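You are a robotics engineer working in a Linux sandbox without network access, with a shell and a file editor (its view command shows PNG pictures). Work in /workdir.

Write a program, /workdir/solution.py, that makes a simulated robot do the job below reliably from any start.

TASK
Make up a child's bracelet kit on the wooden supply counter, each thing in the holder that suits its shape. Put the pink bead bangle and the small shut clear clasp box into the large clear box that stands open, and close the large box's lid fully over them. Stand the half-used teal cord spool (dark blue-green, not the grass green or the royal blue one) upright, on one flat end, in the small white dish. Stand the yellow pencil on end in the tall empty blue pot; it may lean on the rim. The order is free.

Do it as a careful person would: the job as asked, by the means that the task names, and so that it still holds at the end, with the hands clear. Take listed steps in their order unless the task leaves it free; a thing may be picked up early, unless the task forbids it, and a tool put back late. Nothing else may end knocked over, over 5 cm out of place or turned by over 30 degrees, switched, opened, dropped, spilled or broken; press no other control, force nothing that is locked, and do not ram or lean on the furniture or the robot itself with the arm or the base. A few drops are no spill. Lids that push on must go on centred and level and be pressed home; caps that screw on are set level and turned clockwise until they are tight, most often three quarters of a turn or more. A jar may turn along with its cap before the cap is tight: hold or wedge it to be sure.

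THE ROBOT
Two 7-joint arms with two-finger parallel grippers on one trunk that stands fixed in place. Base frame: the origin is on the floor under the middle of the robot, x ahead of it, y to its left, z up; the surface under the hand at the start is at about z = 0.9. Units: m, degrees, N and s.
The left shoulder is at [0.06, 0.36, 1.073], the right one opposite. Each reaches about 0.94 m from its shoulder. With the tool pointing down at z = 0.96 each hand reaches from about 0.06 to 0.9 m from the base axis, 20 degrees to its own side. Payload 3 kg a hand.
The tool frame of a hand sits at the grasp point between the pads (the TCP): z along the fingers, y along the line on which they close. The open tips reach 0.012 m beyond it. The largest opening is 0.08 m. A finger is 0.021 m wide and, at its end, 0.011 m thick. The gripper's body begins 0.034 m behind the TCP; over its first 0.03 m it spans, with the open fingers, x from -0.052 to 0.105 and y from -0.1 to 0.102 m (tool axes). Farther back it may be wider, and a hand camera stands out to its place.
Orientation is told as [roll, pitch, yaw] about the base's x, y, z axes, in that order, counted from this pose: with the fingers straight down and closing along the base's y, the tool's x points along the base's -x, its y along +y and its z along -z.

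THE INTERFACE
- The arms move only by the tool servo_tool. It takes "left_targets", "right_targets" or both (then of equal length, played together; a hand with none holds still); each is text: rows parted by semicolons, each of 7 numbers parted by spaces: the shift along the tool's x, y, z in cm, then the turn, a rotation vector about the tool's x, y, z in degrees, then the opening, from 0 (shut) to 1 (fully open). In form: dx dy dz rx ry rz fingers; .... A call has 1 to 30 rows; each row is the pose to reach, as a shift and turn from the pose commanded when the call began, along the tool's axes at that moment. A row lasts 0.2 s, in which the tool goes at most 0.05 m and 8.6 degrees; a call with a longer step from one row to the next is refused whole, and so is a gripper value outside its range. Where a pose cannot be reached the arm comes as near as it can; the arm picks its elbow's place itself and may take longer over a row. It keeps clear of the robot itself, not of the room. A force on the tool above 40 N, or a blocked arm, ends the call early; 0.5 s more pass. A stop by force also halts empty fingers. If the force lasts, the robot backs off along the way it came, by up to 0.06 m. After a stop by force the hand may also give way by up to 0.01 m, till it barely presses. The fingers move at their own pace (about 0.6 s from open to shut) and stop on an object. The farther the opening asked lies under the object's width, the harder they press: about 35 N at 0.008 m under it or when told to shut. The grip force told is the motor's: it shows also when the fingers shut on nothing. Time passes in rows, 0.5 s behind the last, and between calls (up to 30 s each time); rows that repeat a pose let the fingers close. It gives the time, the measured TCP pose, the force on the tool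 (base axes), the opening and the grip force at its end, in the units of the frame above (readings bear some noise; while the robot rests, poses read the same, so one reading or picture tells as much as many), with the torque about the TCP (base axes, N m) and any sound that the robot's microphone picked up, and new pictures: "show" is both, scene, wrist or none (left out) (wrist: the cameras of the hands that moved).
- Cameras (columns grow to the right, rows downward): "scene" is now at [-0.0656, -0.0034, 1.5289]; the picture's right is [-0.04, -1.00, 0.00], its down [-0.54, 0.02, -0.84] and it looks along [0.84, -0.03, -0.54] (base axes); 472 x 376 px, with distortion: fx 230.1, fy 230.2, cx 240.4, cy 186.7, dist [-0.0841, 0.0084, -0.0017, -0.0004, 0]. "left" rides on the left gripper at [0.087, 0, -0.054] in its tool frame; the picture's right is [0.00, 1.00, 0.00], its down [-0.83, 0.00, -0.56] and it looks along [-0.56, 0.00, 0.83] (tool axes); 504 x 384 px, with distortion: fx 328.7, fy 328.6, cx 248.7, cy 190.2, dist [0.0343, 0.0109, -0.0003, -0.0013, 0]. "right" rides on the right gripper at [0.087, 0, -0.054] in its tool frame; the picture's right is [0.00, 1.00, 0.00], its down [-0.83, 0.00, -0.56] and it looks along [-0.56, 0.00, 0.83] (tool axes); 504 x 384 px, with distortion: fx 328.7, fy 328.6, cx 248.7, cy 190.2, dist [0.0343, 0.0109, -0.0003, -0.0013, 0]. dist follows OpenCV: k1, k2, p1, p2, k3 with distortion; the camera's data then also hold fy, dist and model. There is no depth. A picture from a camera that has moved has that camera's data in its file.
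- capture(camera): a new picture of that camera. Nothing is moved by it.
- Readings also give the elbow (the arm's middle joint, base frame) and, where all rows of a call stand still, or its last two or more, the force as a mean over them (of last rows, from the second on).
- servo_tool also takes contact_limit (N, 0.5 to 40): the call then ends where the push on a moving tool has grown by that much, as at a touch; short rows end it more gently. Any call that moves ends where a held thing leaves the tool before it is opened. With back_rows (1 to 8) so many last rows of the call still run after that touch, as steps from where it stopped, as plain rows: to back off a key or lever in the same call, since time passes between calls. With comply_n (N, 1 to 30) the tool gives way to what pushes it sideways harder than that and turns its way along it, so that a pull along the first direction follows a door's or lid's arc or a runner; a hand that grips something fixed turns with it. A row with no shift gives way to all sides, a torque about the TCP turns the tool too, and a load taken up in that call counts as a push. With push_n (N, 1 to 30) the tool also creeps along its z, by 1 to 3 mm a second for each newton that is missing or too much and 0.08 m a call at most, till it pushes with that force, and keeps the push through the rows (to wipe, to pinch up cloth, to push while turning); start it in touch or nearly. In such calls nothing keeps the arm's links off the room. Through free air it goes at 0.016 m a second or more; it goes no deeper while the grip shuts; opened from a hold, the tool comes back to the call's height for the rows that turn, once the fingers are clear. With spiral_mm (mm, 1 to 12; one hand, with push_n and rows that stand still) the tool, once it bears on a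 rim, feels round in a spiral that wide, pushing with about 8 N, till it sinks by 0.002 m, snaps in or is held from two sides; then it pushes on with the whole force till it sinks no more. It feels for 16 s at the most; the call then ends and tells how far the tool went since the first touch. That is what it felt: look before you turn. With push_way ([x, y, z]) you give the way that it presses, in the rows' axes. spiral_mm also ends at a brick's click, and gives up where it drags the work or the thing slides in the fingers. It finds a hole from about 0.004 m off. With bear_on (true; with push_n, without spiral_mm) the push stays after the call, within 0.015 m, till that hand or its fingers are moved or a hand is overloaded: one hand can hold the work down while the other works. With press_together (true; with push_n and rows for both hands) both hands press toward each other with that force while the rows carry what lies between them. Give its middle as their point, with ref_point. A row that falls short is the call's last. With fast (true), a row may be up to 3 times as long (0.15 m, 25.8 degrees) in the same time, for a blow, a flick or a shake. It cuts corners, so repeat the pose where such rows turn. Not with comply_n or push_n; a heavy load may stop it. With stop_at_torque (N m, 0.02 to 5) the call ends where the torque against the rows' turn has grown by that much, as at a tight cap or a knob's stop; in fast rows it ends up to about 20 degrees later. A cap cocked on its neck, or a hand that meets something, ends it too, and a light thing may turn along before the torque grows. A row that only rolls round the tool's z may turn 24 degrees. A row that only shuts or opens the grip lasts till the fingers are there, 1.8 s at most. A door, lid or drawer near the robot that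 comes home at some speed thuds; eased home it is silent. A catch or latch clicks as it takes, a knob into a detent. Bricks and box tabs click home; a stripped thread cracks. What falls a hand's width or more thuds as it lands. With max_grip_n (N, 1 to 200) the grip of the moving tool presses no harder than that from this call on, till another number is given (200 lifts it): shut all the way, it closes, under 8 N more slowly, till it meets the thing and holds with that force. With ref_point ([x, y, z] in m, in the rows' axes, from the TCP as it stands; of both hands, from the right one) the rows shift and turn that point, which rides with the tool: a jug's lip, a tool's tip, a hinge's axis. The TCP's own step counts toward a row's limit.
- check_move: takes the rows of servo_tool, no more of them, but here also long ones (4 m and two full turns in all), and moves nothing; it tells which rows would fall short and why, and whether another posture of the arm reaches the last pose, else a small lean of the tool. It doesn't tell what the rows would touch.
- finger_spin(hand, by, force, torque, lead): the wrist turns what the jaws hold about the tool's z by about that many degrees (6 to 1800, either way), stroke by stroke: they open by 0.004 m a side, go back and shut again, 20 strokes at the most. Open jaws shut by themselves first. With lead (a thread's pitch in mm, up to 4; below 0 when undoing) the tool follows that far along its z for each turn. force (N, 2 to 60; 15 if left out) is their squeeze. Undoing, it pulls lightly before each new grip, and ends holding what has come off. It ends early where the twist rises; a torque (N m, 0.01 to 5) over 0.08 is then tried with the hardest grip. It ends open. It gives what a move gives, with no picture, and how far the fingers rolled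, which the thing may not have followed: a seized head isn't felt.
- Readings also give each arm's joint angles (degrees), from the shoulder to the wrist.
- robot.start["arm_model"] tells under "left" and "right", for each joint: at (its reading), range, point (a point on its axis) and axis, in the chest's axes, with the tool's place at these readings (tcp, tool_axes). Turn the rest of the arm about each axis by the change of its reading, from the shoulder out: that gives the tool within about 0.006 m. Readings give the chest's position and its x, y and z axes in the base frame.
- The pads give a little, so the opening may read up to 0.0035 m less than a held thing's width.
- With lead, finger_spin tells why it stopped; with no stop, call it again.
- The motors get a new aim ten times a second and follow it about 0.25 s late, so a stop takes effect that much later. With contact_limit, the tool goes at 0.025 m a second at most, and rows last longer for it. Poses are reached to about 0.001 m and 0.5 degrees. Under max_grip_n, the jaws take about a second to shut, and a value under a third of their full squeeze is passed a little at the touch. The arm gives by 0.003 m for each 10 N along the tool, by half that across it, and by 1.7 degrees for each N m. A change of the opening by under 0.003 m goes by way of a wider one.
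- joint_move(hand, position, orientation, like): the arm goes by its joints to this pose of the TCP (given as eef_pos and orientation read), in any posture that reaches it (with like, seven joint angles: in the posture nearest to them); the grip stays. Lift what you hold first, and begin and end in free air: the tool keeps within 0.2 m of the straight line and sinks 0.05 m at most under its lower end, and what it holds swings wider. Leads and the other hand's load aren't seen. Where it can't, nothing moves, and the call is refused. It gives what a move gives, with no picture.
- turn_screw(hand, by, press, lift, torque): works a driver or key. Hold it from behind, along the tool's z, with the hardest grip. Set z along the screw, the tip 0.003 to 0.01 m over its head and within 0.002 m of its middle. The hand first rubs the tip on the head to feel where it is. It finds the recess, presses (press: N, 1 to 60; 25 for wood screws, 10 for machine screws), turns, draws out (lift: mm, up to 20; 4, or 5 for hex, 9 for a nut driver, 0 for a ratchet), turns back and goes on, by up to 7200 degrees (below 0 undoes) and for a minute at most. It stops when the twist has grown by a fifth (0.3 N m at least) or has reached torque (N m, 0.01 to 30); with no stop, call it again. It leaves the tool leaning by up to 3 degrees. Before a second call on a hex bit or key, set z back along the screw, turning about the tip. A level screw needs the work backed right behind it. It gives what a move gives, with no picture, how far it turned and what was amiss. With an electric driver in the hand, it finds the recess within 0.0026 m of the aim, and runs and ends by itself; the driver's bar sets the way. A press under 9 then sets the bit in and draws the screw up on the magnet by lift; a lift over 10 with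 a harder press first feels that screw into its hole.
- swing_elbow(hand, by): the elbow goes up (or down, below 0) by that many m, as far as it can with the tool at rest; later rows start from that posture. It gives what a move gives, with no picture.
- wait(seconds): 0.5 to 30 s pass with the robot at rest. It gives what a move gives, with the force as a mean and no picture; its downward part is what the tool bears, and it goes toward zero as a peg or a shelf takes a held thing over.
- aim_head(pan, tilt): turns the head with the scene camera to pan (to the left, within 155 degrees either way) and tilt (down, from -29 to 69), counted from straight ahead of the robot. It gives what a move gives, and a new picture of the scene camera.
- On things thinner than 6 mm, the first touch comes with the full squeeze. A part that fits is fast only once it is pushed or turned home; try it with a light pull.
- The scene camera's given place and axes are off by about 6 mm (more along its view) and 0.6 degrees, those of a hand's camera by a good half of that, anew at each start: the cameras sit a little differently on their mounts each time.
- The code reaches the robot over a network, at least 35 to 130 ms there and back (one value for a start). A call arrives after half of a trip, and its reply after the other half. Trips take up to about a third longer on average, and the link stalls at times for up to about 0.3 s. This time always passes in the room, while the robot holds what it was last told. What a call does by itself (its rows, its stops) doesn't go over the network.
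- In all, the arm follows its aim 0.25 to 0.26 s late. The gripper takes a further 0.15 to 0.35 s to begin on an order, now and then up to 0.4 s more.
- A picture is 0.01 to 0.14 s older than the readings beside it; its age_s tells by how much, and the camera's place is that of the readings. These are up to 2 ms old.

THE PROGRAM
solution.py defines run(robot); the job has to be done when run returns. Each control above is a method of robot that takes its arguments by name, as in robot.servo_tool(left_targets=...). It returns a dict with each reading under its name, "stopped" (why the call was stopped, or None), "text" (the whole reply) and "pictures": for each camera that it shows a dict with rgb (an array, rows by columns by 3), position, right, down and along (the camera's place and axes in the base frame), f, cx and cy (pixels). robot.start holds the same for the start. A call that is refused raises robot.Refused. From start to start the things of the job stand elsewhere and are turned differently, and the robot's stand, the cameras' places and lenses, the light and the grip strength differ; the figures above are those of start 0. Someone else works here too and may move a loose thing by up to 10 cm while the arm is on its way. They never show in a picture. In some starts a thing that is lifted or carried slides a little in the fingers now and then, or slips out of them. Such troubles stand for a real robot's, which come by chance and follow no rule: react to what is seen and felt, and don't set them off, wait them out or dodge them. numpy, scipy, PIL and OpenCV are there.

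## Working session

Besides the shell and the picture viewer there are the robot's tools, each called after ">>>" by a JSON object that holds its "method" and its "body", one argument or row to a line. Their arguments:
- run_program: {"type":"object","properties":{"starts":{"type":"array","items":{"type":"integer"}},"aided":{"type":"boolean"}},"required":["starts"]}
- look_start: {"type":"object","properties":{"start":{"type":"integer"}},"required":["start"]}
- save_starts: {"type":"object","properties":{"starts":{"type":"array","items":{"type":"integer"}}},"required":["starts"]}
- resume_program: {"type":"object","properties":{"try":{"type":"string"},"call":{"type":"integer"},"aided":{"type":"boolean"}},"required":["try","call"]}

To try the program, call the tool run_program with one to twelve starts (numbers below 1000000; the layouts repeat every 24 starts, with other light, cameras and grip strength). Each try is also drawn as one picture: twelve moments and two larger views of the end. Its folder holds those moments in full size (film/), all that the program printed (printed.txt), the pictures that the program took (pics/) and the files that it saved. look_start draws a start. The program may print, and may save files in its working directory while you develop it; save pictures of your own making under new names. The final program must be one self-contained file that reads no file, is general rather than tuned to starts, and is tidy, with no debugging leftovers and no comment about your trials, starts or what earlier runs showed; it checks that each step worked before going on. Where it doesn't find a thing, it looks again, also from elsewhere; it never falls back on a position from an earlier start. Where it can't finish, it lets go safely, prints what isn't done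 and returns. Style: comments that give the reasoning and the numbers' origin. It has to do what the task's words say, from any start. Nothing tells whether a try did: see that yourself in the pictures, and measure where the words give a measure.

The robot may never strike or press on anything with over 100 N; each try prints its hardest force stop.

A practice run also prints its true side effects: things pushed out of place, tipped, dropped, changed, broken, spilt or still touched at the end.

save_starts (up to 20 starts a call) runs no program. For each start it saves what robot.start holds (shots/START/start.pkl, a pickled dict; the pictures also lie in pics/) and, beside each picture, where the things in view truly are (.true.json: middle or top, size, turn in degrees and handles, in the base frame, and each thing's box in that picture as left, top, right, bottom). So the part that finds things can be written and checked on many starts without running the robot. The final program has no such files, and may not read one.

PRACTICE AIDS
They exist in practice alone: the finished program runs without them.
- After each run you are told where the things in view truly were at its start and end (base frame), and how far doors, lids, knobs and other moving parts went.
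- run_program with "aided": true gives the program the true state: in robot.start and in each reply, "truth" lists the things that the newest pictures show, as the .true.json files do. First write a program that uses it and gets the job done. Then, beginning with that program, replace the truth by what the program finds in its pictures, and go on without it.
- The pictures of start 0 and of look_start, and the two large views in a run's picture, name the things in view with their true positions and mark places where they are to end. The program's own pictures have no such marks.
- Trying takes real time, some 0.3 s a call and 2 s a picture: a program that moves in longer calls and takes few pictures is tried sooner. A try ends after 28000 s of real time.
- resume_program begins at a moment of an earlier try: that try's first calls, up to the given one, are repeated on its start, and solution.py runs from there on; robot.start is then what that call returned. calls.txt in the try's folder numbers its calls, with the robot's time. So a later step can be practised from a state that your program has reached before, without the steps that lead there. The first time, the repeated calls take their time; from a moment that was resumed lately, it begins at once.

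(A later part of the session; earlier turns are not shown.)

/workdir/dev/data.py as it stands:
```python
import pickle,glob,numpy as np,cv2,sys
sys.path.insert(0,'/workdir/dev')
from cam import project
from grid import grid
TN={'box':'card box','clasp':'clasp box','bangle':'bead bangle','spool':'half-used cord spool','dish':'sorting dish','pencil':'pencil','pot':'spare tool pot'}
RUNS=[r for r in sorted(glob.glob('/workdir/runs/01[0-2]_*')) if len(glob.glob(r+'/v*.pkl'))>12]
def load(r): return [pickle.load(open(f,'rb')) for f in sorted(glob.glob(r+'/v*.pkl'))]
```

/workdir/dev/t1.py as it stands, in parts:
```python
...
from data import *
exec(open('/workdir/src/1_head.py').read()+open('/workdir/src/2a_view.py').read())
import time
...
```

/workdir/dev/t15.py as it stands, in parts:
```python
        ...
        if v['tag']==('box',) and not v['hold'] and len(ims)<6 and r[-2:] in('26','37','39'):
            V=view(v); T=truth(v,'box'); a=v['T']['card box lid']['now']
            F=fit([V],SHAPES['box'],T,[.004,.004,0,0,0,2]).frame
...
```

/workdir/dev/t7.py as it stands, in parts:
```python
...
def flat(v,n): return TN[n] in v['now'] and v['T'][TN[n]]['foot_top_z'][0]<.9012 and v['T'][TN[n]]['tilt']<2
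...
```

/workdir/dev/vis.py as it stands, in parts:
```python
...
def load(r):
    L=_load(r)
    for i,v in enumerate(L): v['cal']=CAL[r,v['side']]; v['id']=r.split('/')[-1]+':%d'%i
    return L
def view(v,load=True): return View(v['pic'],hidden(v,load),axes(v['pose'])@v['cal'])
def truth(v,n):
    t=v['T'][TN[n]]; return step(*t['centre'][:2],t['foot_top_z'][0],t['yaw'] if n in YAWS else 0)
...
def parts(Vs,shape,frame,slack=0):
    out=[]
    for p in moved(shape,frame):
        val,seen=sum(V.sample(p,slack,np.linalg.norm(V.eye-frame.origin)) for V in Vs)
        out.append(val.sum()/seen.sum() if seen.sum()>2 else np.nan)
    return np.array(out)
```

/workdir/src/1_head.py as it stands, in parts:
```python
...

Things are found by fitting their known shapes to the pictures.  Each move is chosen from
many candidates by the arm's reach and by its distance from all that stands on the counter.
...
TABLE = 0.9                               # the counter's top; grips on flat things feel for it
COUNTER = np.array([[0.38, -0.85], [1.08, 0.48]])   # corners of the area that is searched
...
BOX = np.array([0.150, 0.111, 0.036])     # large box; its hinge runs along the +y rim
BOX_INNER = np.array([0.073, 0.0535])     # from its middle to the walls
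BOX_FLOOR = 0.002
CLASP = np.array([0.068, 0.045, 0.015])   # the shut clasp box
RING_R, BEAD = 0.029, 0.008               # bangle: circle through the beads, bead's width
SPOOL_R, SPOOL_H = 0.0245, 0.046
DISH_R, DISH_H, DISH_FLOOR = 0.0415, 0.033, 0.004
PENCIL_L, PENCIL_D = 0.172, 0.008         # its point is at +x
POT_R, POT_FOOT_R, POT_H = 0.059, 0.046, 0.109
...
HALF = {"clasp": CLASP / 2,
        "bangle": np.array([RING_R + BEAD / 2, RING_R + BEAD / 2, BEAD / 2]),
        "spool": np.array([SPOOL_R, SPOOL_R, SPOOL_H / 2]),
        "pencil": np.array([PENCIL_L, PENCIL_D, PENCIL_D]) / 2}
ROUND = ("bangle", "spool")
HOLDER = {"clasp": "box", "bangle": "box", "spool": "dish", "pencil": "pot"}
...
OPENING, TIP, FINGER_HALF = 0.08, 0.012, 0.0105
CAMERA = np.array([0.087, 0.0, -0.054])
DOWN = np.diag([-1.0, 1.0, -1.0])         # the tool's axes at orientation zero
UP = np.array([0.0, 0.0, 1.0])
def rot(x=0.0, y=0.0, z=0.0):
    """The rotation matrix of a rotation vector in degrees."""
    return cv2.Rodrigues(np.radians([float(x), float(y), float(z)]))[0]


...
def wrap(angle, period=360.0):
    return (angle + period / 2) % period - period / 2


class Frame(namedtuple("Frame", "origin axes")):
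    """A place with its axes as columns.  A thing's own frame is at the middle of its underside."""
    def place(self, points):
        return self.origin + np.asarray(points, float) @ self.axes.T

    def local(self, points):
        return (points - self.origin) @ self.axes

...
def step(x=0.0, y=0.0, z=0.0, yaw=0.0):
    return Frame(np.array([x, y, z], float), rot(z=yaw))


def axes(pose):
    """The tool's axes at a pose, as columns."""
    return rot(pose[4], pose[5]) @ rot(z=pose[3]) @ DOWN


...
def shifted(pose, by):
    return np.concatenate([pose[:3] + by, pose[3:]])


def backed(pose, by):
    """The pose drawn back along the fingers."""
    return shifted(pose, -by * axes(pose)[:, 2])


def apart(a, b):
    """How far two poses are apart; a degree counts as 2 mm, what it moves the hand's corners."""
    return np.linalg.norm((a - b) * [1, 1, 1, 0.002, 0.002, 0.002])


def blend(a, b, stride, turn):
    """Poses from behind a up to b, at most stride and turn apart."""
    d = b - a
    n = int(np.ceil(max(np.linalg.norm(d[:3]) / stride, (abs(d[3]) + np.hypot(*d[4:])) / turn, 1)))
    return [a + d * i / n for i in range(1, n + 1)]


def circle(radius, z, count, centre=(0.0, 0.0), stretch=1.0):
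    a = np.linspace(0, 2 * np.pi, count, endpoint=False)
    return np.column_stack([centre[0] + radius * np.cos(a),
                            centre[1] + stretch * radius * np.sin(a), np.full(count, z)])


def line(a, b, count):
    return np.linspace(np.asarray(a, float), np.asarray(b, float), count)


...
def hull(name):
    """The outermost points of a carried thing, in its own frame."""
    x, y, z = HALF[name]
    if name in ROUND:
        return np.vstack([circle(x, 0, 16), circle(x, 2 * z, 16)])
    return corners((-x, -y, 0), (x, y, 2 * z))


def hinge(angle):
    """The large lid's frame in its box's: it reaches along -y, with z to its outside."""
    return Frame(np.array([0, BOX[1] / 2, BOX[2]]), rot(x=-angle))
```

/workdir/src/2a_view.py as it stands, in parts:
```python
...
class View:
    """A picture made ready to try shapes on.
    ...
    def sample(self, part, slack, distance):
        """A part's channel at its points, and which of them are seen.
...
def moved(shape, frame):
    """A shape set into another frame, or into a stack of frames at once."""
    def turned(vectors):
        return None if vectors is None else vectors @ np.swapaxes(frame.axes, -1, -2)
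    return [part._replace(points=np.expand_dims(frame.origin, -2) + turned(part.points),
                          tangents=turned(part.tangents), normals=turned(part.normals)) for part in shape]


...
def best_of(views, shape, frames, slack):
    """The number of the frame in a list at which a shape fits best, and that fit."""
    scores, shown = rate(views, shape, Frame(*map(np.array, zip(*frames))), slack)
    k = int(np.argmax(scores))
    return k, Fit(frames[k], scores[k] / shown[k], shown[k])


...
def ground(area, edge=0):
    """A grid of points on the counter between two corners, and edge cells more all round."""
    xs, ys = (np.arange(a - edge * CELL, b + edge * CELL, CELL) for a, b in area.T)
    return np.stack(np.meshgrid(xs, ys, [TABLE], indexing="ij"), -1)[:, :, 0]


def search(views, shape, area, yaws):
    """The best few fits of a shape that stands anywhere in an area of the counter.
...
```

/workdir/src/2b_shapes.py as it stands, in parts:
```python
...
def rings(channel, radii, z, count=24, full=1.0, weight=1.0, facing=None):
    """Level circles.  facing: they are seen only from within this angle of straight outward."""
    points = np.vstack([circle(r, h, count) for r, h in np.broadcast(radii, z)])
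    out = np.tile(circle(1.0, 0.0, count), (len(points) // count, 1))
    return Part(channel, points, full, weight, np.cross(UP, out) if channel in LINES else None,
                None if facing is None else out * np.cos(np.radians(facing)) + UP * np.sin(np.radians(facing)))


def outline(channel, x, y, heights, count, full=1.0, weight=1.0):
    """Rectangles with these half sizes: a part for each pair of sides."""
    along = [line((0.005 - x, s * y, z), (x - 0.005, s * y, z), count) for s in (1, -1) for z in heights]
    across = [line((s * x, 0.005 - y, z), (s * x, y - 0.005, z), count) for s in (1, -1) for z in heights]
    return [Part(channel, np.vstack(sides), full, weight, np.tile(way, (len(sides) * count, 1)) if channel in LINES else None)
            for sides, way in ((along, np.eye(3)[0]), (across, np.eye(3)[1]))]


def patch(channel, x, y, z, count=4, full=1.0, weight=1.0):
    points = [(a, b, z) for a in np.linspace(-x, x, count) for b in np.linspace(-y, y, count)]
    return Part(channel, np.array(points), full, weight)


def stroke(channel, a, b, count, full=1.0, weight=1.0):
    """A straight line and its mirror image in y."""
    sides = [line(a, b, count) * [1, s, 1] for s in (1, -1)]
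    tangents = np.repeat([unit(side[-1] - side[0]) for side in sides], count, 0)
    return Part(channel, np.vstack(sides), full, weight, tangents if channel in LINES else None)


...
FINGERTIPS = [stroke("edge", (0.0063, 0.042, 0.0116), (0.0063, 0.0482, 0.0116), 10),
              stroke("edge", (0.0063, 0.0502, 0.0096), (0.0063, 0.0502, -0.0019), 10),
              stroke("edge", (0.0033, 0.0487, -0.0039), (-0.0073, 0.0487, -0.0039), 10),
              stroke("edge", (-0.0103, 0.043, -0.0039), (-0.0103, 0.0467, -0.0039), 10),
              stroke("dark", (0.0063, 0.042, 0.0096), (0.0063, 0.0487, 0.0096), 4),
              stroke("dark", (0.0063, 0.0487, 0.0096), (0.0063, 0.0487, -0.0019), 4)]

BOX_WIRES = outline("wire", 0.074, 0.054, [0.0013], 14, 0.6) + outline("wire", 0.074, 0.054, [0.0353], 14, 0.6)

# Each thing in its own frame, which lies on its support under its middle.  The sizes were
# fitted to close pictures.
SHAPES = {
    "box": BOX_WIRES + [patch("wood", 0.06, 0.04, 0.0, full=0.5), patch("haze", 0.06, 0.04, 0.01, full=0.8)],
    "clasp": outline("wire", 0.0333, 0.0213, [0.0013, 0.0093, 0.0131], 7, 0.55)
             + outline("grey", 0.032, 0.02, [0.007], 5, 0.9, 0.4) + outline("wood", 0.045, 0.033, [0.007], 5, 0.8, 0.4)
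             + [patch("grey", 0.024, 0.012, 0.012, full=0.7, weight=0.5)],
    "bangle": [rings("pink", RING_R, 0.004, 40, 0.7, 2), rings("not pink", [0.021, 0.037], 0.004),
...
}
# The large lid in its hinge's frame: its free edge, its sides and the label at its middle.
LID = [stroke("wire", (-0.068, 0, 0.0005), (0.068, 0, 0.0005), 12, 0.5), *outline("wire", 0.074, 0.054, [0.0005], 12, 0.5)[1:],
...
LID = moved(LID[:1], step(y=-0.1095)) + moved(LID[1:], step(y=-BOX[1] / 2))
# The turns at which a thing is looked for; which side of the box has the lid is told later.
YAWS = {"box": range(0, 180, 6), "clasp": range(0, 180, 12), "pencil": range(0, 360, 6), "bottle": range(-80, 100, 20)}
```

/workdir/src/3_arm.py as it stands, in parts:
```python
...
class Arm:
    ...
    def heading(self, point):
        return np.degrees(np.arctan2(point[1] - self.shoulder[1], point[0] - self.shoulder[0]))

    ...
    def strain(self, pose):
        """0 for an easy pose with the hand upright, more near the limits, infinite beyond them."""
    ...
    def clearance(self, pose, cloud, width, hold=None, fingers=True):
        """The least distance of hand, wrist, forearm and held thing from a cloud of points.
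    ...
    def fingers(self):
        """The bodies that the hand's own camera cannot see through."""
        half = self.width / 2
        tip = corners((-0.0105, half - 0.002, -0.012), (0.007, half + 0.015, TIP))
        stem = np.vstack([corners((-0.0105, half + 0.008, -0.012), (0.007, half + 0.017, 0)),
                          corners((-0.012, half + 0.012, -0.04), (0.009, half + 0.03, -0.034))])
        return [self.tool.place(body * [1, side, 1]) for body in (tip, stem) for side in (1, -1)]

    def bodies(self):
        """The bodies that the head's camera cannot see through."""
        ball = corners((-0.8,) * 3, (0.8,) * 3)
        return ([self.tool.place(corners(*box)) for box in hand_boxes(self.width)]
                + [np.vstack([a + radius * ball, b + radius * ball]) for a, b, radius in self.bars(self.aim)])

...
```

View /workdir/dev/g.png

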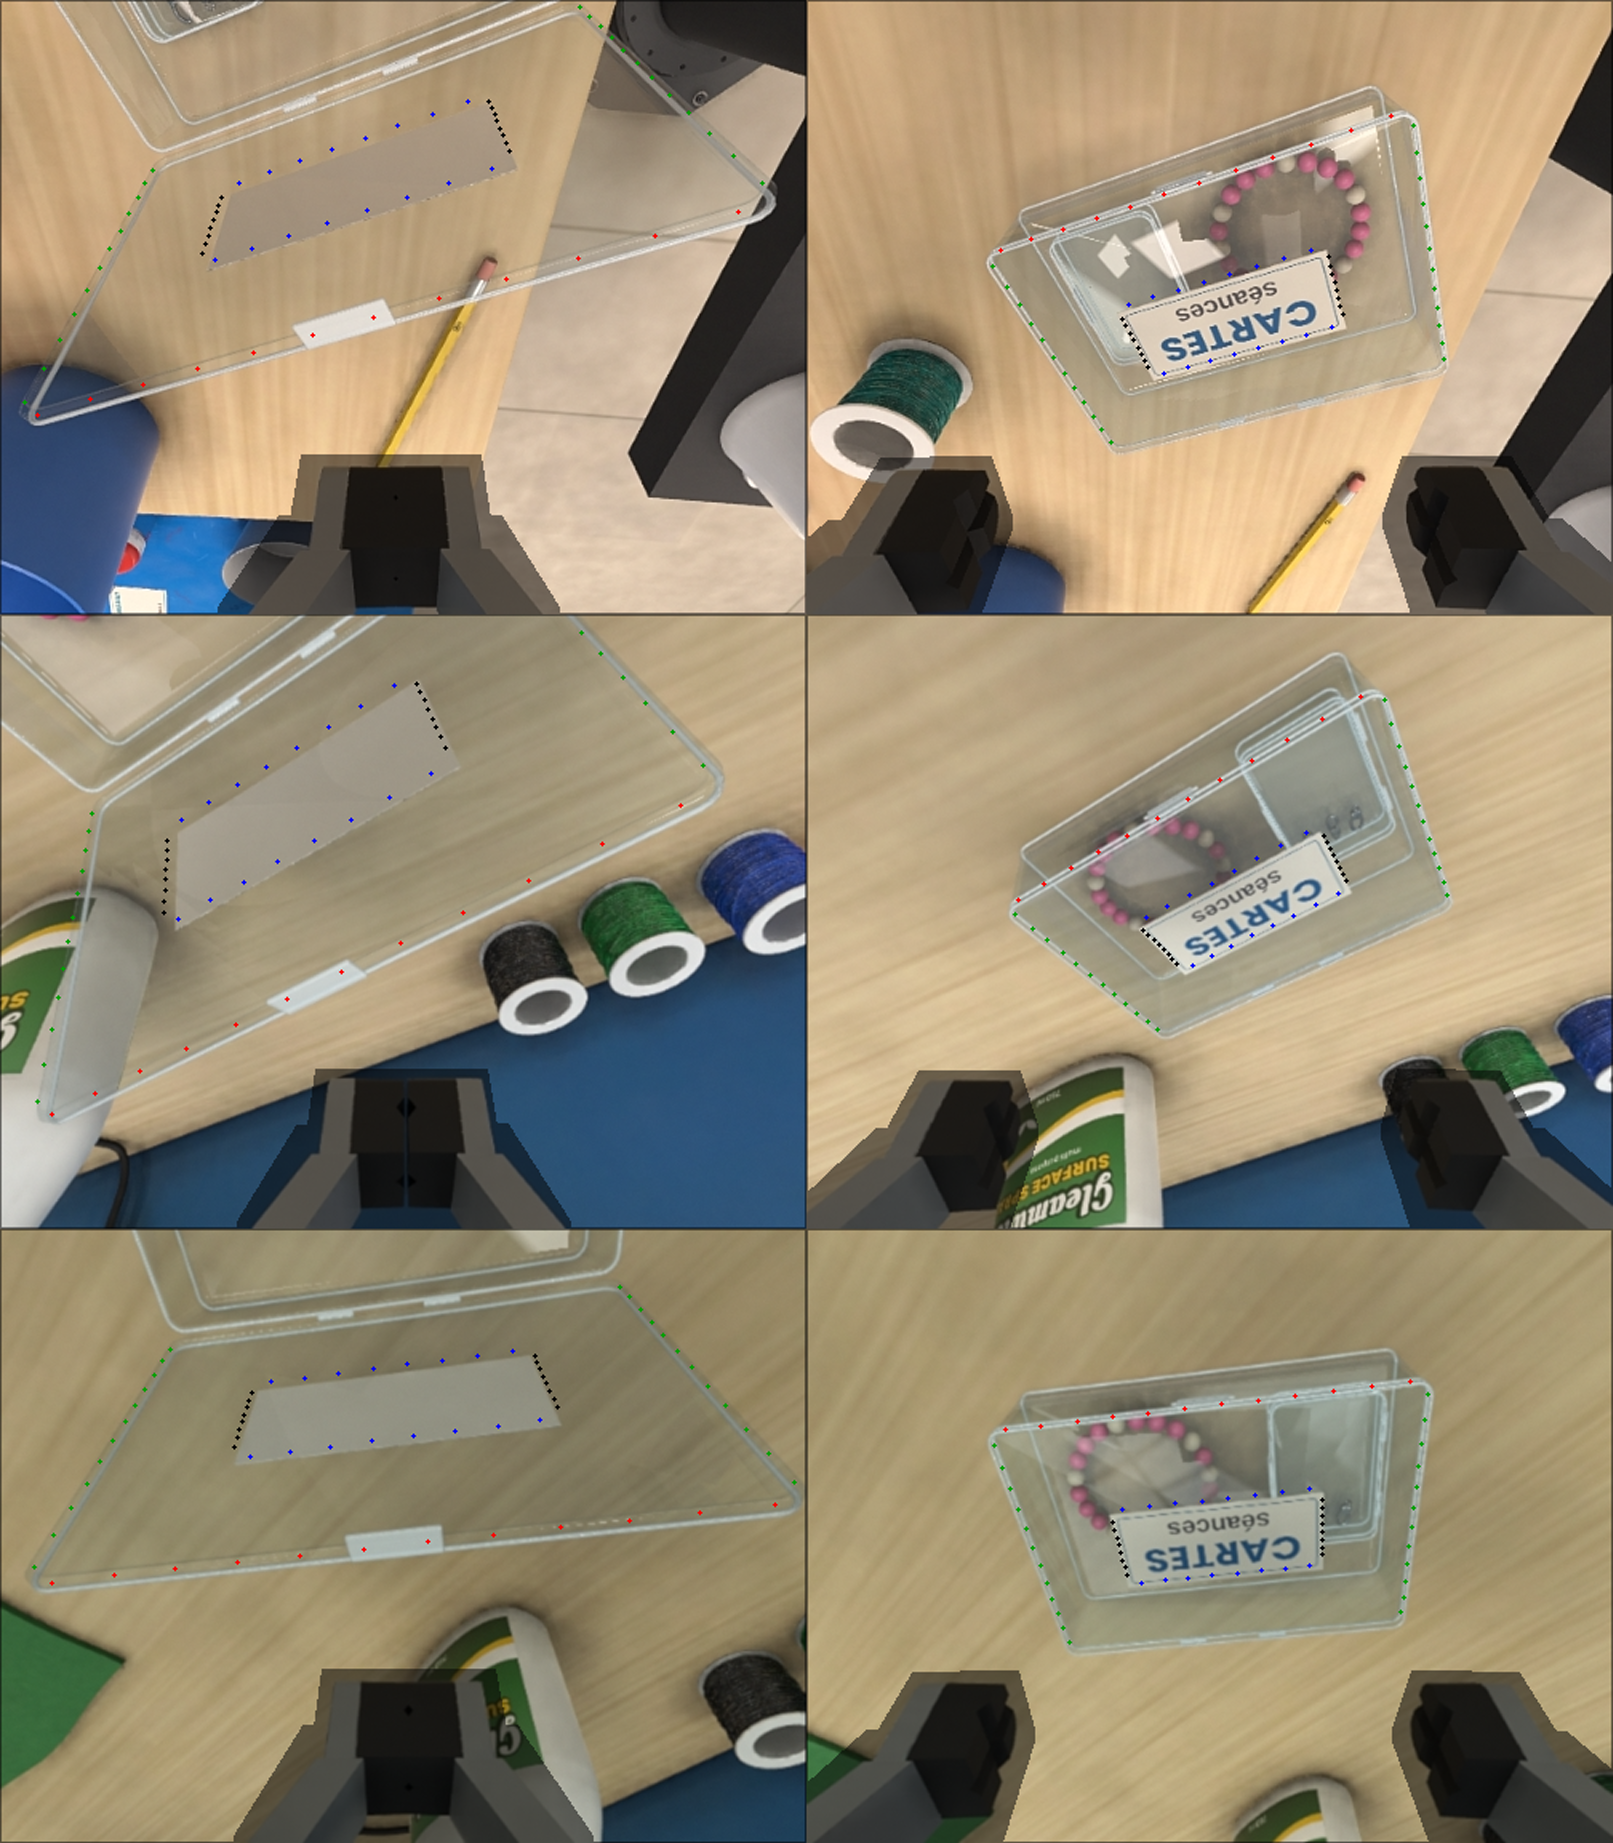

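```bash
cd /workdir && cat > dev/t16.py <<'E'
from vis import *
from scipy.optimize import minimize
D=[]
for r in RUNS:
    for v in load(r):
        if v['tag']==('box',) and not v['hold']:
            V=view(v); T=truth(v,'box'); a=v['T']['card box lid']['now']
            F=fit([V],SHAPES['box'],T,[.002,.002,0,0,0,1]).frame if a<50 else T
            D.append((V,F@hinge(a),a))
print(len(D))
def wires(p): 
    z,hx,y=p
    return [stroke("wire",(-.068,-y,z),(.068,-y,z),12)._replace(points=line((-.068,-y,z),(.068,-y,z),24),tangents=np.tile([1.,0,0],(24,1))),moved(outline('wire',hx,.054,[z],12)[1:],step(y=-.0555))[0]]
def label(p):
    z,hx,hy,y=p
    return moved(outline('edge',hx,hy,[z],8),step(y=-y))
for f,p0 in((wires,[.002,.074,.1095]),(label,[.002,.04,.018,.0555])):
    for sel in (lambda a:a>50,lambda a:a<50,lambda a:True):
        best=(0,None); rng=np.random.default_rng(0); p=np.array(p0); s=.002
        for it in range(250):
            q=p+rng.normal(0,s,len(p)); val=np.nanmean([parts([V],f(q),F,.001) for V,F,a in D if sel(a)])
            if val>best[0]: best=(val,q); p=q
            s*=.99
        print(f.__name__,best[0],(best[1]*1000).round(1))
for ch in('grey','haze','wood'):
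    print(ch,np.array([parts([V],moved([patch(ch,.034,.013,.003,5)],step(y=-.0555)),F)[0] for V,F,a in D]).round(2))
print([int(a) for V,F,a in D])
E
python3 dev/t16.py 2>&1 | grep -v Warn
```

```text
30
wires 0.5912627 [  4.   73.2 111. ]
wires 0.8337797 [ -0.   74.2 109.8]
wires 0.65055686 [  4.6  73.7 110.2]
label 0.4348694 [ 4.9 39.7 17.6 56.9]
label 0.6775082 [ 4.5 39.6 18.  55.9]
label 0.45848665 [ 5.  39.5 14.7 53. ]
grey [0.93 0.88 0.37 0.91 0.35 0.76 0.57 0.82 0.84 0.92 0.54 0.92 1.   0.8  0.86 0.91 0.74 0.92 0.88 0.84 0.91 0.87 0.38 0.92 0.99 0.78 0.92 0.9  0.99 0.91]
haze [1.   0.79 0.92 0.83 1.   0.76 1.   0.8  1.   0.86 1.   0.86 1.   0.8  1.   0.84 1.   0.85 0.91 0.8  1.   0.81 1.   0.87 1.   0.76 1.   0.86 1.   0.86]
wood [0.32 0.   0.88 0.02 0.8  0.   0.8  0.   0.59 0.03 0.81 0.   0.   0.   0.34 0.   0.48 0.   0.38 0.   0.44 0.   0.9  0.01 0.37 0.   0.23 0.   0.15 0.  ]
[100, 0, 100, 0, 100, 0, 100, 0, 100, 0, 100, 0, 100, 0, 100, 0, 100, 0, 100, 0, 100, 0, 100, 0, 100, 0, 100, 0, 100, 0]
```

```bash
cd /workdir && python3 - <<'E'
import re
p='src/2b_shapes.py'; s=open(p).read()
a=s.index("# The large lid in its hinge's frame"); b=s.index("# The turns at which")
s=s[:a]+'''# The large lid in its hinge's frame: its sides, the label at its middle and its free edge.
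LID = (moved([outline("wire", 0.0735, 0.054, [LID_T], 12, 0.5)[1], *outline("edge", 0.0397, 0.018, [LID_T], 8, 0.45, 0.5),
              patch("grey", 0.034, 0.013, LID_T, full=0.7)], step(y=-0.056))
       + moved([stroke("wire", (-0.068, 0, LID_T), (0.068, 0, LID_T), 12, 0.5)], step(y=-0.1105)))
# The upper half of the pencil, along x from its foot, as it looks from any side.
SHAFT = [Part("yellow", line((0.085, 0, 0), (0.145, 0, 0), 16), 0.9, 2),
         Part("not yellow", np.vstack([circle(0.014, x, 6)[:, ::-1] for x in (0.09, 0.11, 0.13)]), 0.8)]
'''+s[b:]
s=s.replace('''BOX_WIRES = outline("wire", 0.074, 0.054, [0.0013], 14, 0.6) + outline("wire", 0.074, 0.054, [0.0353], 14, 0.6)

''','').replace('''"box": BOX_WIRES + [patch''','''"box": outline("wire", 0.074, 0.054, [0.0013], 14, 0.6) + outline("wire", 0.074, 0.054, [0.0353], 14, 0.6)
           + [patch''')
open(p,'w').write(s)
p='src/1_head.py'; s=open(p).read()
s=s.replace("BOX_FLOOR = 0.002\n","BOX_FLOOR, LID_T = 0.002, 0.004            # thickness of its floor and of its lid\n")
open(p,'w').write(s)
E
cat > src/4_sight.py <<'E'


# ----------------------------------------------------------------- where the things are

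Shot = namedtuple("Shot", "picture side tool fingers load")
LANDMARKS = ("jar", "bottle", "lamp")     # tall things that are only to be kept clear of


def is_plain(found, least=0.8):
    """Whether a fit is the thing itself: other things and bare wood match by 0.7 at most."""
    return found.match >= least and found.shown > 0.6


def around(frame, reach):
    return frame.origin[:2] + [[-reach], [reach]]


class Sight:
    """Takes the pictures, and keeps where each thing was last seen."""

    def __init__(self, robot, arms):
        self.robot, self.arms = robot, arms
        self.at = {}                      # each thing's frame
        self.unsure = set()               # those that are no longer where they were seen
        self.lid = None                   # how far the large box is open
        self.mounts = {arm.side: [] for arm in arms}
        self.head_shift = np.zeros(3)
        self.wood = np.zeros(ground(COUNTER).shape[:2], bool)

    # ---- pictures

    def shoot(self, arm):
        picture = self.robot.capture(camera=arm.side)["pictures"][arm.side]
        tool, mounts = arm.tool, self.mounts[arm.side]
        # A hand's camera sits some mm off its given place; its own fingertips show by how much.
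        if len(mounts) < 5 and (arm.width > OPENING - 0.001 or not mounts):
            tips = fit([View(picture)], FINGERTIPS, tool, [0.013, 0.013, 0.013, 0, 0, 0])
            mounts.append(tips.frame.local(tool.origin))
        # The bangle and the pencil hide next to nothing.
        bulky = arm.hold and arm.hold.name in ("clasp", "spool")
        load = [(tool @ arm.hold.frame).place(hull(arm.hold.name))] if bulky else []
        return Shot(picture, arm.side, tool, arm.fingers(), load)

    def view(self, shot):
        return View(shot.picture, shot.fingers + shot.load, shot.tool.axes @ np.median(self.mounts[shot.side], 0))

    def head_view(self):
        picture = self.robot.capture(camera="scene")["pictures"]["scene"]
        return View(picture, [body for arm in self.arms for body in arm.bodies()], self.head_shift)

    # ---- what is where

    def knows(self, name):
        return name in self.at and name not in self.unsure

    def is_in(self, name):
        """Whether a thing is in its holder as asked, by where the two were last seen."""
        if not (self.knows(name) and HOLDER[name] in self.at):
            return False
        inside = self.at[HOLDER[name]].inverse @ self.at[name]
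        points = inside.place(hull(name))
        if name == "spool":
            return inside.tilt < 10 and np.hypot(*inside.origin[:2]) < 0.018
        if name == "pencil":
            return abs(inside.axes[2, 0]) > 0.6 and np.hypot(*points[points[:, 2].argmin(), :2]) < POT_FOOT_R + 0.01
        # Sight is good to 3 mm from close by, and to twice that from afar.
        return (np.abs(points[:, :2]) < BOX_INNER + 0.007).all() and points[:, 2].max() < BOX[2] + 0.002

    def is_bare(self, frame, radius):
        return self.wood[np.linalg.norm(ground(COUNTER) - frame.origin, axis=2) < radius].mean() > 0.98

    def note(self, name, frame):
        """Takes down a thing's place; what it holds has gone along with it."""
        for content in HOLDER:
            if HOLDER[content] == name and self.is_in(content):
                self.at[content] = frame @ self.at[name].inverse @ self.at[content]
        self.at[name] = frame
        self.unsure.discard(name)

    def shape(self, name):
        return SHAPES[name] + (moved(LID, hinge(self.lid)) if name == "box" else [])

    # ---- finding

    def chart(self, shots):
        """Finds all things in pictures of the whole counter."""
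        views, head = [self.view(shot) for shot in shots], self.head_view()
        value, seen = sum(view.sample(Part("wood", ground(COUNTER)), 0, 1) for view in views)
        self.wood = value > 0.4 * seen
        for name in LANDMARKS:
            # Keeping clear of a wrong place does less harm than knowing of none.
            if name not in self.at:
                self.at[name] = search(views + [head], SHAPES[name], COUNTER, YAWS.get(name, [0]))[0].frame
        for name in ("box", "dish", "pot", *HOLDER):
            if not self.is_settled(name):
                self.find(views, name, COUNTER)
        # The head's camera is the rougher one: it is set right on the pot, which it has to watch.
        if self.knows("pot"):
            found = fit([head], SHAPES["pot"], self.at["pot"], [0.03, 0.03, 0, 0, 0, 0])
            if is_plain(found, 0.7):
                self.head_shift = self.head_shift + self.at["pot"].origin - found.frame.origin

    def is_settled(self, name):
        """Whether a thing is in its holder, where it was seen from closer by than a survey gets."""
        return name in HOLDER and self.is_in(name)

    def find(self, views, name, area):
        """Looks for a thing anywhere in an area; tells whether it was found."""
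        fits = search(views, SHAPES[name], area, YAWS.get(name, [0]))
        found = next((f for f in fits if is_plain(f) and f.shown > 0.85), None)
        if found and name == "box":
            found = found._replace(frame=self.hinged(views, found.frame))
        elif not found and name in HOLDER:
            found = self.fallen(views, name, area, fits)
        if found:
            self.note(name, found.frame)
        else:
            self.unsure.add(name)
        return bool(found)

    def track(self, views, name):
        """Renews a thing's place from views of where it was; tells whether they show it."""
        last = self.at[name]
        found = fit(views, self.shape(name), last, [0.02, 0.02, 0, 0, 0, 12 * (name in YAWS)])
        # Someone else may have moved it by up to 10 cm.
        if not is_plain(found):
            return self.find(views, name, around(last, 0.13))
        self.note(name, found.frame)
        return True

    def fallen(self, views, name, area, fits):
        """The fit of a thing that does not lie flat on the counter, if there is one."""
        if name == "pencil" and "pot" in self.at:
            found = self.standing(views)
            if is_plain(found):
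                return found
        if name == "spool":
            found = search(views, moved(LYING_SPOOL, ON_ITS_SIDE), area, range(0, 180, 15))[0]
            found = found._replace(frame=found.frame @ ON_ITS_SIDE)
        else:
            # It may lean on something, by up to the height of the large box.
            found = max((fit(views, SHAPES[name], f.frame @ step(z=0.018), [0.025, 0.025, 0.018, 40, 40, 20 * (name in YAWS)])
                         for f in fits[:2]), key=lambda f: f.match * f.shown)
        return found if is_plain(found, 0.9) and found.shown > 0.85 else None

    def standing(self, views):
        """The best fit of the pencil with its foot in the pot and its shaft on the rim."""
        feet = np.vstack([circle(0.02, 0.004, 6), circle(0.038, 0.004, 12)])
        frames = []
        for foot, rim in itertools.product(feet, circle(POT_R - 0.006, POT_H, 48)):
            x, y, z = rim - foot
            turn = rot(z=np.degrees(np.arctan2(y, x))) @ rot(y=-np.degrees(np.arctan2(z, np.hypot(x, y))))
            frames.append(self.at["pot"] @ Frame(foot, turn))
        found = best_of(views, SHAFT, frames, 0.003)[1]
        return found._replace(frame=found.frame @ step(x=PENCIL_L / 2, z=-PENCIL_D / 2))

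    def hinged(self, views, box):
        """The large box's frame turned so that the hinge is on its +y side."""
        both = [box, box @ step(yaw=180)]
        if self.lid is not None and self.lid < 90:
            return min(both, key=lambda frame: abs(wrap(frame.yaw - self.at["box"].yaw)))
        # Only beyond upright does the lid stand open by itself.
        options = list(itertools.product(both, range(92, 132, 2)))
        box, self.lid = options[best_of(views, LID, [frame @ hinge(angle) for frame, angle in options], 0.003)[0]]
        return box

    def read_lid(self, views):
        """Renews the lid's angle; tells whether the views show the lid."""
        angles = [*range(0, 16, 2), *range(60, 172, 2)]
        k, found = best_of(views, LID, [self.at["box"] @ hinge(angle) for angle in angles], 0.003)
        if is_plain(found):
            self.lid = angles[k]
        return is_plain(found)

    def read_hold(self, arm, shot):
        """Renews how the held thing sits: between the pads it can slide and turn."""
        view, hold = self.view(shot._replace(load=[])), arm.hold
        shape = moved([part for part in SHAPES[hold.name] if part.channel != "wood"], hold.frame)
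        found = fit([view], shape, shot.tool, [0.012, 0.002, 0.012, 4, 25, 4])
        if is_plain(found):
            arm.hold = hold._replace(frame=shot.tool.inverse @ found.frame @ hold.frame)
E
python3 - <<'E'
p='/workdir/src/2b_shapes.py'; s=open(p).read()
s=s.replace("# The large lid in its hinge's frame",'''# The spool as it looks on its side, where its x points up, and how it then lies on the counter.
LYING_SPOOL = [stroke("teal", (0.019, 0.006, 0.012), (0.019, 0.006, 0.034), 6, 0.9, 2),
               *(rings("edge", 0.0242, z, full=0.6, facing=0) for z in (0.001, SPOOL_H - 0.001)),
               stroke("edge", (0.004, 0.02, 0.008), (0.004, 0.02, 0.038), 6, 0.6)]
ON_ITS_SIDE = Frame(np.array([SPOOL_H / 2, 0, SPOOL_R]), rot(y=-90))
# The large lid in its hinge's frame''',1)
open(p,'w').write(s)
E
cat > src/5_plan.py <<'E'


# ------------------------------------------------------------------- what is in the way

def tube(foot, top, height, base=0.0, centre=(0.0, 0.0), stretch=1.0):
    """Points about 1 cm apart on the wall of a round thing."""
    shares = np.linspace(0, 1, int(height / 0.014) + 2)
    count = int(2 * np.pi * max(foot, top) * max(stretch, 1) / 0.011) + 4
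    return np.vstack([circle(foot + s * (top - foot), base + s * height, count, centre, stretch) for s in shares])


def plate(a, b, c):
    """Points about 1 cm apart on the rectangle with the corner a and its neighbours b and c."""
    a, b, c = np.array([a, b, c], float)
    u, v = (np.linspace(0, 1, int(np.linalg.norm(e - a) / 0.011) + 2) for e in (b, c))
    return (a + u[:, None, None] * (b - a) + v[None, :, None] * (c - a)).reshape(-1, 3)


def walls(x, y, z):
    ends = [(-x, -y), (x, -y), (x, y), (-x, y)]
    return np.vstack([plate((*a, z), (*b, z), (*a, 0.008)) for a, b in zip(ends, ends[1:] + ends)])


def top_face(half):
    return plate(half * [-1, -1, 2], half * [1, -1, 2], half * [-1, 1, 2])


# Each thing as points in its own frame.  The lamp's shade hangs 0.195 m before its foot.
BODIES = {
    "box": walls(*BOX * [0.5, 0.5, 1]),
    "clasp": top_face(HALF["clasp"]),
    "bangle": circle(RING_R + 0.003, BEAD, 20),
    "spool": tube(SPOOL_R, SPOOL_R, SPOOL_H),
    "dish": tube(0.033, DISH_R, DISH_H),
    "pencil": top_face(HALF["pencil"]),
    "pot": tube(POT_FOOT_R, POT_R, POT_H),
    "jar": np.vstack([tube(0.038, 0.038, 0.102), circle(0.02, 0.102, 10)]),
    "bottle": np.vstack([tube(0.032, 0.032, 0.16, stretch=1.8), tube(0.022, 0.022, 0.11, 0.16, stretch=2.7)]),
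    "lamp": np.vstack([tube(0.087, 0.08, 0.022), line((0, 0, 0.02), (0.03, 0, 0.28), 20),
                       line((0.03, 0, 0.28), (-0.14, 0, 0.42), 15), tube(0.075, 0.04, 0.16, 0.3, (-0.195, 0))]),
}
# The catch's tab stands out 8 mm from the inner side of the lid's free edge.
LID_BODY = np.vstack([plate((-BOX[0] / 2, 0, 0.003), (BOX[0] / 2, 0, 0.003), (-BOX[0] / 2, -BOX[1], 0.003)),
                      line((-0.01, -BOX[1], -0.008), (0.01, -BOX[1], -0.008), 3)])
HEIGHTS = TABLE + np.array([0.0, 0.09, 0.125, 0.16, 0.2, 0.24, 0.29, 0.35])


def find_route(arm, start, end, cloud, width, hold=None, detours=0):
    """The lowest clear way between two poses, as a list of poses, or None.

    Low ways come first, so that a thing which slips has not far to fall.  Besides rising,
    a way may draw back toward the robot, which gives reach and leads round tall things.
    Where none of these is clear, so many random detours are tried.
    """
    ends = [(p, arm.clearance(p, cloud, width, hold) - 0.003) for p in (start, end)]

    def is_clear(pose):
        # 2.5 cm covers the errors of sight and of following; close by the ends less has to do.
        need = min(0.025, *(gap + 0.15 * apart(pose, p) for p, gap in ends))
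        return ((apart(pose, start) < 0.04 or np.isfinite(arm.strain(pose)))
                and arm.clearance(pose, cloud, width, hold) >= need)

    @functools.cache
    def leg_is_clear(a, b):
        poses = blend(np.array(a), np.array(b), 0.025, 12)
        return all(map(is_clear, poses[::-4])) and all(map(is_clear, poses))

    def via(pose, height, back=0.0, ease=0.0):
        turned = pose + ease * (start + end - 2 * pose)
        return np.array([max(pose[0] - back, min(pose[0], 0.55)), pose[1], max(pose[2], height), *turned[3:]])

    def ways():
        kinds = itertools.product(HEIGHTS, (0.0, 0.07, 0.15, 0.26), (0.0, 0.4), (False, True), (False, True))
        for height, back, ease, rise_first, sink_last in sorted(kinds, key=lambda k: k[0] + 0.4 * k[1] + 0.1 * k[2]):
            yield ([via(start, height)] * rise_first + [via(p, height, back, ease) for p in (start, end)]
                   + [via(end, height)] * sink_last + [end])
        random = np.random.default_rng(0)
        leaving, coming = [start], [end]
        for _ in range(detours):
            for poses in (leaving, coming):
                pose = poses[0] + random.normal([-0.05, 0, 0.08, 0, 0, 0], [0.07, 0.08, 0.06, 25, 12, 12])
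                if leg_is_clear(tuple(poses[0]), tuple(pose)):
                    poses.append(pose)
        yield from ([a, b, end] for a, b in sorted(itertools.product(leaving, coming), key=lambda p: apart(*p))[:detours])

    for poses in ways():
        way = [b for a, b in zip([start] + poses, poses) if apart(a, b) > 1e-6] or [end]
        if all(leg_is_clear(tuple(a), tuple(b)) for a, b in zip([start] + way, way)):
            return way
    return None


Option = namedtuple("Option", "cost arm poses extra", defaults=(None,))


def cheapest(options, cloud, width):
    """Yields the feasible options, the best first.

    The arm's strain and the want of room add to the cost.  As they only ever add, they are
    worked out for an option only when it has come to the front of the queue.
    """
    def crowding(arm, pose):
        # Sight is good to some 3 mm from close by.
        gap = arm.clearance(pose, cloud, width)
        return 4 * max(0, 1 - gap / 0.025) ** 2 if gap >= 0.004 else np.inf

    tests = [Arm.strain, crowding]
    queue = [(option.cost, number, 0) for number, option in enumerate(options)]
    heapq.heapify(queue)
    while queue:
        cost, number, passed = heapq.heappop(queue)
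        option, worst = options[number], 0.0
        if passed == len(tests):
            yield option._replace(cost=cost)
            continue
        for pose in reversed(option.poses):
            worst = max(worst, tests[passed](option.arm, pose))
            if worst == np.inf:
                break
        else:
            heapq.heappush(queue, (cost + worst, number, passed + 1))


# ---------------------------------------------------------------------- grips and goals

# How the thing will be held, the opening to come down with, and the squeeze.
Grip = namedtuple("Grip", "cost hold opening force")
# The frame at which a thing is to be let go, and the shift to where it comes in from.
Goal = namedtuple("Goal", "cost frame lift")


def pitched(yaw, pitch):
    """Tool axes with level pads; a pitch above 0 lowers the camera's side of the hand."""
    return rot(z=yaw) @ rot(y=-pitch) @ DOWN


def tip_height(pitch):
    """How high the grasp point is when a corner of the fingertips is 1 mm over the counter."""
    a = np.radians(abs(pitch))
    return TIP * np.cos(a) + FINGER_HALF * np.sin(a) + 0.001


def grips_for(name):
    """All the ways to take hold of a thing."""
    def grip(cost, point, yaw, pitch, width, opening, force):
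        tool = Frame(np.array(point, float), pitched(yaw, pitch))
        return Grip(cost + abs(pitch) / 80, Hold(name, tool.inverse, width), opening, force)

    if name == "clasp":
        # Across its width; only where that fails across its length, which leaves 6 mm a side.
        # 15 N hold it and do not spring its lid.
        for pitch in (0, 8, -8, 16, -16, 24, -24, -31, -38):
            for slide in (0, 0.012, -0.012):
                yield grip(40 * abs(slide), (slide, 0, tip_height(pitch)), 0, pitch, CLASP[1], 0.068, 15)
            yield grip(1, (0, 0, tip_height(pitch)), 90, pitch, CLASP[0], OPENING, 15)
    elif name == "bangle":
        # One finger inside the ring and one outside: so it can be laid close to a wall.
        for pitch, side in itertools.product((0, 10, -10, 22, -22, -34), (1, -1)):
            yield grip(0, (0, side * RING_R, tip_height(pitch)), 0, pitch, BEAD, 0.036, 20)
    elif name == "spool":
        # By its upper flange, so that the fingers stay over the rim of the dish.  The steep
        # pitches serve for a spool that lies on its side.
        for pitch in (0, 12, -12, 22, -22, -32, -42, 45, -55):
            yield grip(0, (0, 0, SPOOL_H - 0.002), 0, pitch, 2 * SPOOL_R, OPENING, 20)
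    else:
        # Near the end that will be on top, the fingers slanting toward the other one: the
        # hand then stays over the pot's rim and need not be laid flat.  The +x end goes down.
        for back, slant, side in itertools.product((0.06, 0.045), (0, 12, 24), (1, -1)):
            yield grip((24 - 2 * slant) / 30 + 20 * (0.06 - back), (-back, 0, tip_height(slant)),
                       90 - 90 * side, side * slant, PENCIL_D, 0.036, 25)


def likenesses(name):
    """The turns that leave a thing's outline as it is, with a cost for each."""
    if name == "pencil":
        return [(0.0, step(yaw=180)), (0.8, step())]        # rather on its rubber than on its point
    spins = [step(yaw=yaw) for yaw in range(0, 360, 15 if name in ROUND else 180)]
    ends = [step(), Frame(SPOOL_H * UP, rot(x=180))] if name == "spool" else [step()]
    return [(0.0, end @ spin) for end in ends for spin in spins]


def box_goals(hold, box, free_end, floor):
    """Places in the large box: for the bangle toward its free end (+1 or -1 along x).

    The hand's long body has to run along the hinge, the camera away from the lid, and the
    fingers' thick roots need 3 cm to the end walls: so both grasp points lie near the
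    middle, a little to the front.  A thing may land slightly tipped; it then settles.
    """
    x = free_end * (0.033 if hold.name == "bangle" else -0.008)
    for flip, skew, tip in itertools.product((90, -90), range(-21, 22, 7), range(-12, 13, 4)):
        lying = rot(x=tip) @ rot(z=flip + skew)
        tool = Frame(np.zeros(3), lying) @ hold.frame.inverse
        if tool.axes[1, 0] > -0.7 or (hold.name == "bangle" and tool.origin[0] * free_end > 0):
            continue
        low = (hull(hold.name) @ lying.T).min(0)
        for spare, fall, cost in ((0.010, 0.0, 0.0), (0.006, 0.0, 0.3), (0.006, 0.01, 1.5), (0.014, 0.01, 1.5)):
            origin = np.array([x, spare - BOX_INNER[1] - low[1], floor + fall - low[2]])
            yield Goal(cost + abs(skew) / 14 + abs(tip) / 10, box @ Frame(origin, lying), (0.057 - floor - fall) * UP)


def pot_goals(hold, pot):
    """The pencil goes in over the pot's middle, and ends leaning 11 degrees, 6 mm short of the rim.

    Let go, it only nods onto the rim, and stands too steep for its foot to slide away.
    """
    for toward, spin in itertools.product(range(0, 360, 45), range(0, 360, 20)):
        side = pot @ step(yaw=toward)
        frame = (side @ Frame(np.array([0.026, 0, 0.004]), rot(y=11) @ rot(z=spin) @ rot(y=90))
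                 @ step(x=-PENCIL_L / 2, z=-PENCIL_D / 2))
        if (frame @ hold.frame.inverse).axes[2, 2] < -0.09:
            yield Goal(0, frame, side.axes @ [-0.026, 0, POT_H + 0.02])


# ----------------------------------------------------------------------------- planning

# aside: the thing is only to be set down on the way.  give: how much further open the hand
# may nudge the lid, which yields easily.
Plan = namedtuple("Plan", "arm grip start pose aside give")


class Planner:
    """Works out the moves from what was last seen.  Each kind comes as a ranked choice."""

    def __init__(self, sight, arms):
        self.sight, self.at, self.arms = sight, sight.at, arms
        self.failed = []                  # poses at which a grip or a landing went wrong

    def cloud(self, without=(), give=0.0):
        """Points on all that stands on the counter, the lid opened further by give."""
        without = [*without, *(arm.hold.name for arm in self.arms if arm.hold)]
        parts = [np.zeros((1, 3))] + [frame.place(BODIES[name]) for name, frame in self.at.items() if name not in without]
        if "box" in self.at and "lid" not in without:
            parts.append((self.at["box"] @ hinge(self.sight.lid + give)).place(LID_BODY))
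        return np.vstack(parts)

    def route(self, arm, pose, opening=0.0, give=0.0, detours=0):
        return find_route(arm, arm.aim, pose, self.cloud(give=give), max(arm.width, opening), arm.hold, detours)

    def routed(self, options, cloud, width):
        """Yields the options to whose first pose there is a clear way, each with that way."""
        for number, option in enumerate(itertools.islice(cheapest(options, cloud, width), 12)):
            way = self.route(option.arm, option.poses[0], width, detours=100 * (number < 3))
            if way:
                yield option, way

    def doubt(self, pose):
        """What went wrong once is tried another way first."""
        return sum(apart(pose, other) < 0.02 for other in self.failed)

    # ---- where things are to go

    def along_box(self, name):
        return self.at["box"].local(self.at[name].place(hull(name)))

    def free_end(self):
        """The end of the large box (+1 or -1 along its x) that is left for the bangle."""
        for name, sign in (("clasp", -1), ("bangle", 1)):
            if self.sight.is_in(name):
                return sign if self.along_box(name)[:, 0].mean() > 0 else -sign
        shoulder = min((arm.shoulder for arm in self.arms), key=lambda s: abs(s[1] - self.at["box"].origin[1]))
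        return 1 if self.at["box"].local(shoulder)[0] > 0 else -1

    def room(self, name):
        """How far from the large box's middle a thing in it keeps, toward its own end."""
        return (self.along_box(name)[:, 0] * self.free_end() * (1 if name == "bangle" else -1)).min()

    def goals(self, hold):
        holder = self.at[HOLDER[hold.name]]
        if hold.name == "spool":
            return [Goal(0, holder @ step(z=DISH_FLOOR, yaw=yaw), 0.075 * UP) for yaw in range(0, 360, 12)]
        if hold.name == "pencil":
            return list(pot_goals(hold, holder))
        # Where the other thing leaves no room, this one goes on top: 25 mm in all, in 34.
        other = "clasp" if hold.name == "bangle" else "bangle"
        crowded = self.sight.is_in(other) and self.room(other) < 0.019
        return list(box_goals(hold, holder, self.free_end(), BOX_FLOOR + crowded * 2 * HALF[other][2]))

    def stops(self, name):
        """Places to put a thing down on the way: on bare wood, in easy reach, well off all else."""
        others, holder, stops = self.cloud([name])[:, :2], self.at[HOLDER[name]], []
        for x, y in itertools.product(np.arange(0.5, 0.76, 0.04), np.arange(-0.44, 0.33, 0.04)):
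            room = np.hypot(*(others - [x, y]).T).min()
            if room > HALF[name][0] + 0.035 and self.sight.is_bare(step(x, y, TABLE), HALF[name][0] + 0.03):
                stops.append((20 * max(0, 0.13 - room) + 4 * np.hypot(*(holder.origin[:2] - [x, y])), x, y))
        # Best turned as it is to lie in its holder.
        return [Goal(cost + abs(wrap(turn, 180)) / 60, step(x, y, TABLE, holder.yaw + 90 + turn), 0.05 * UP)
                for cost, x, y in sorted(stops)[:8] for turn in range(0, 360, 30)]

    def landings(self, arm, hold, goals, aside, give):
        """Yields the options to set a held thing down: the pose above and the pose of release."""
        options = [Option(goal.cost + self.doubt(pose), arm, [shifted(pose, goal.lift), pose])
                   for goal in goals for pose in arm.poses(goal.frame @ hold.frame.inverse)]
        # The fingers pass close over the dish's rim, but always the same way.
        cloud = self.cloud([hold.name] + ["dish"] * (hold.name == "spool" and not aside), give)
        return cheapest(options, cloud, hold.width + 0.006)

    # ---- whole moves

    def transfers(self, name, aside, give):
        """Yields plans to bring a thing to its holder or to a stop, each with all of its poses."""
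        cloud, stops, pairs = self.cloud([name]), aside and self.stops(name), []
        frames = [(cost, self.at[name] @ turn) for cost, turn in likenesses(name)]
        for arm, grip in itertools.product(self.arms, grips_for(name)):
            tools = [(cost, frame @ grip.hold.frame.inverse) for cost, frame in frames]
            options = [Option(grip.cost + cost + short + self.doubt(pose), arm, [backed(pose, run_up), pose])
                       for cost, tool in tools if tool.axes[2, 2] < -0.5 for pose in arm.poses(tool)
                       for run_up, short in ((0.08, 0), (0.045, 1))]
            takes = list(itertools.islice(cheapest(options, cloud, grip.opening), 4))
            if takes:
                puts = self.landings(arm, grip.hold, stops if aside else self.goals(grip.hold), aside, give)
                for take, put in itertools.product(takes, itertools.islice(puts, 4)):
                    turning = abs(take.poses[1][3] - put.poses[1][3]) / 150 + abs(take.poses[1][3] - arm.aim[3]) / 500
                    pairs.append((take.cost + put.cost + turning, Plan(arm, grip, *take.poses, aside, give), put.poses))
        pairs = [pair[1:] for pair in sorted(pairs, key=lambda pair: pair[0])]
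        for count, detours in ((25, 0), (4, 100)):
            for plan, (above, pose) in pairs[:count]:
                hold, lifted = plan.grip.hold, shifted(plan.pose, 0.035 * UP)
                there = self.route(plan.arm, plan.start, plan.grip.opening, detours=detours)
                carry = there and find_route(plan.arm, lifted, above, self.cloud([name], give), hold.width, hold, detours)
                if carry:
                    yield plan, [*there, plan.pose, lifted, *carry, pose]

    def carries(self, arm, aside, give):
        """Yields ways to carry the held thing over its place, each with the pose of release."""
        goals = self.stops(arm.hold.name) if aside else self.goals(arm.hold)
        options = list(itertools.islice(self.landings(arm, arm.hold, goals, aside, give), 12))
        options.sort(key=lambda option: option.cost + 4 * apart(option.poses[0], arm.aim))
        for count, detours in ((12, 0), (4, 100)):
            for option in options[:count]:
                way = self.route(arm, option.poses[0], give=give, detours=detours)
                if way:
                    yield way, option.poses[1]

    def lookouts(self, arms, name):
        """Poses from which a hand's camera has a thing's last place in the middle of its view."""
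        target, options = self.at[name].origin, []
        # The fingers take up the picture's foot, so the thing is best 28 degrees off their line.
        for arm, distance, yaw, pitch in itertools.product(arms, (0.28, 0.36), range(0, 360, 30), (0, 20, 40, -15)):
            tool = pitched(yaw, pitch)
            camera = target - distance * tool @ rot(y=-28) @ UP
            for pose in arm.poses(Frame(camera - tool @ CAMERA, tool)):
                options.append(Option(4 * apart(pose, arm.aim) + abs(pitch) / 40, arm, [pose], camera))
        return options

    def shoves(self):
        """Ways to slide the clasp box to its end of the large box with the shut fingers."""
        box, end, options = self.at["box"], -self.free_end(), []
        # The fingers' side is 12 mm from their middle; they start 8 mm off and stop 3 mm early.
        start, stop = self.room("clasp") - 0.02, BOX_INNER[0] - CLASP[1] - 0.015
        y = self.along_box("clasp")[:, 1].mean()
        for arm, pitch, skew, side in itertools.product(self.arms, range(-40, 25, 8), (0, 10, -10), (0, -0.008, 0.008)):
            tool = Frame(np.array([end * start, y + side, BOX_FLOOR + 0.002 + tip_height(pitch)]), pitched(90 + skew, pitch))
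            for pose in arm.poses(box @ tool):
                poses = [shifted(pose, 0.045 * UP), pose, shifted(pose, end * (stop - start) * box.axes[:, 0])]
                options.append(Option(abs(skew) / 10 + 100 * abs(side) + 4 * apart(pose, arm.aim), arm, poses))
        return self.routed(options, self.cloud(["clasp"]), 0.0)

    def closings(self):
        """Ways to tip the lid over from behind with the shut fingers; extra: their poses along its arc."""
        box, lid, options = self.at["box"], self.sight.lid, []
        lids = [box @ hinge(angle) for angle in np.linspace(lid, min(lid, 10), int(lid / 12) + 2)]
        for x, radius in itertools.product((0, 0.035, -0.035, 0.06, -0.06), (0.092, 0.1)):
            tips = [lids[0].place([x, -radius, 0.034])] + [frame.place([x, -radius, 0.016]) for frame in lids]
            for arm, lean, yaw in itertools.product(self.arms, (0, 12, 24, 34, 44, 56), range(0, 360, 20)):
                tool = rot(z=arm.heading(box.origin)) @ rot(y=-lean) @ rot(z=yaw) @ DOWN
                for first in arm.poses(Frame(tips[0] - TIP * tool[:, 2], tool)):
                    arc = [shifted(first, tip - tips[0]) for tip in tips]
                    cost = lean / 30 + 15 * abs(x) + 70 * radius + abs(first[3] - arm.aim[3]) / 200 + self.doubt(first)
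                    options.append(Option(cost, arm, [shifted(first, 0.035 * UP), first, arc[len(arc) // 2], arc[-1]], arc))
        # Only the fingers may touch the lid as it turns.
        points = [frame.place(LID_BODY) for frame in lids[:1] + lids]
        options = (option for option in cheapest(options, self.cloud(["lid"]), 0.0)
                   if all(option.arm.clearance(pose, near, 0.0, fingers=False) > 0.006 for pose, near in zip(option.extra, points)))
        return self.routed(list(itertools.islice(options, 12)), np.zeros((1, 3)), 0.0)
E
```

```text
(no output)
```

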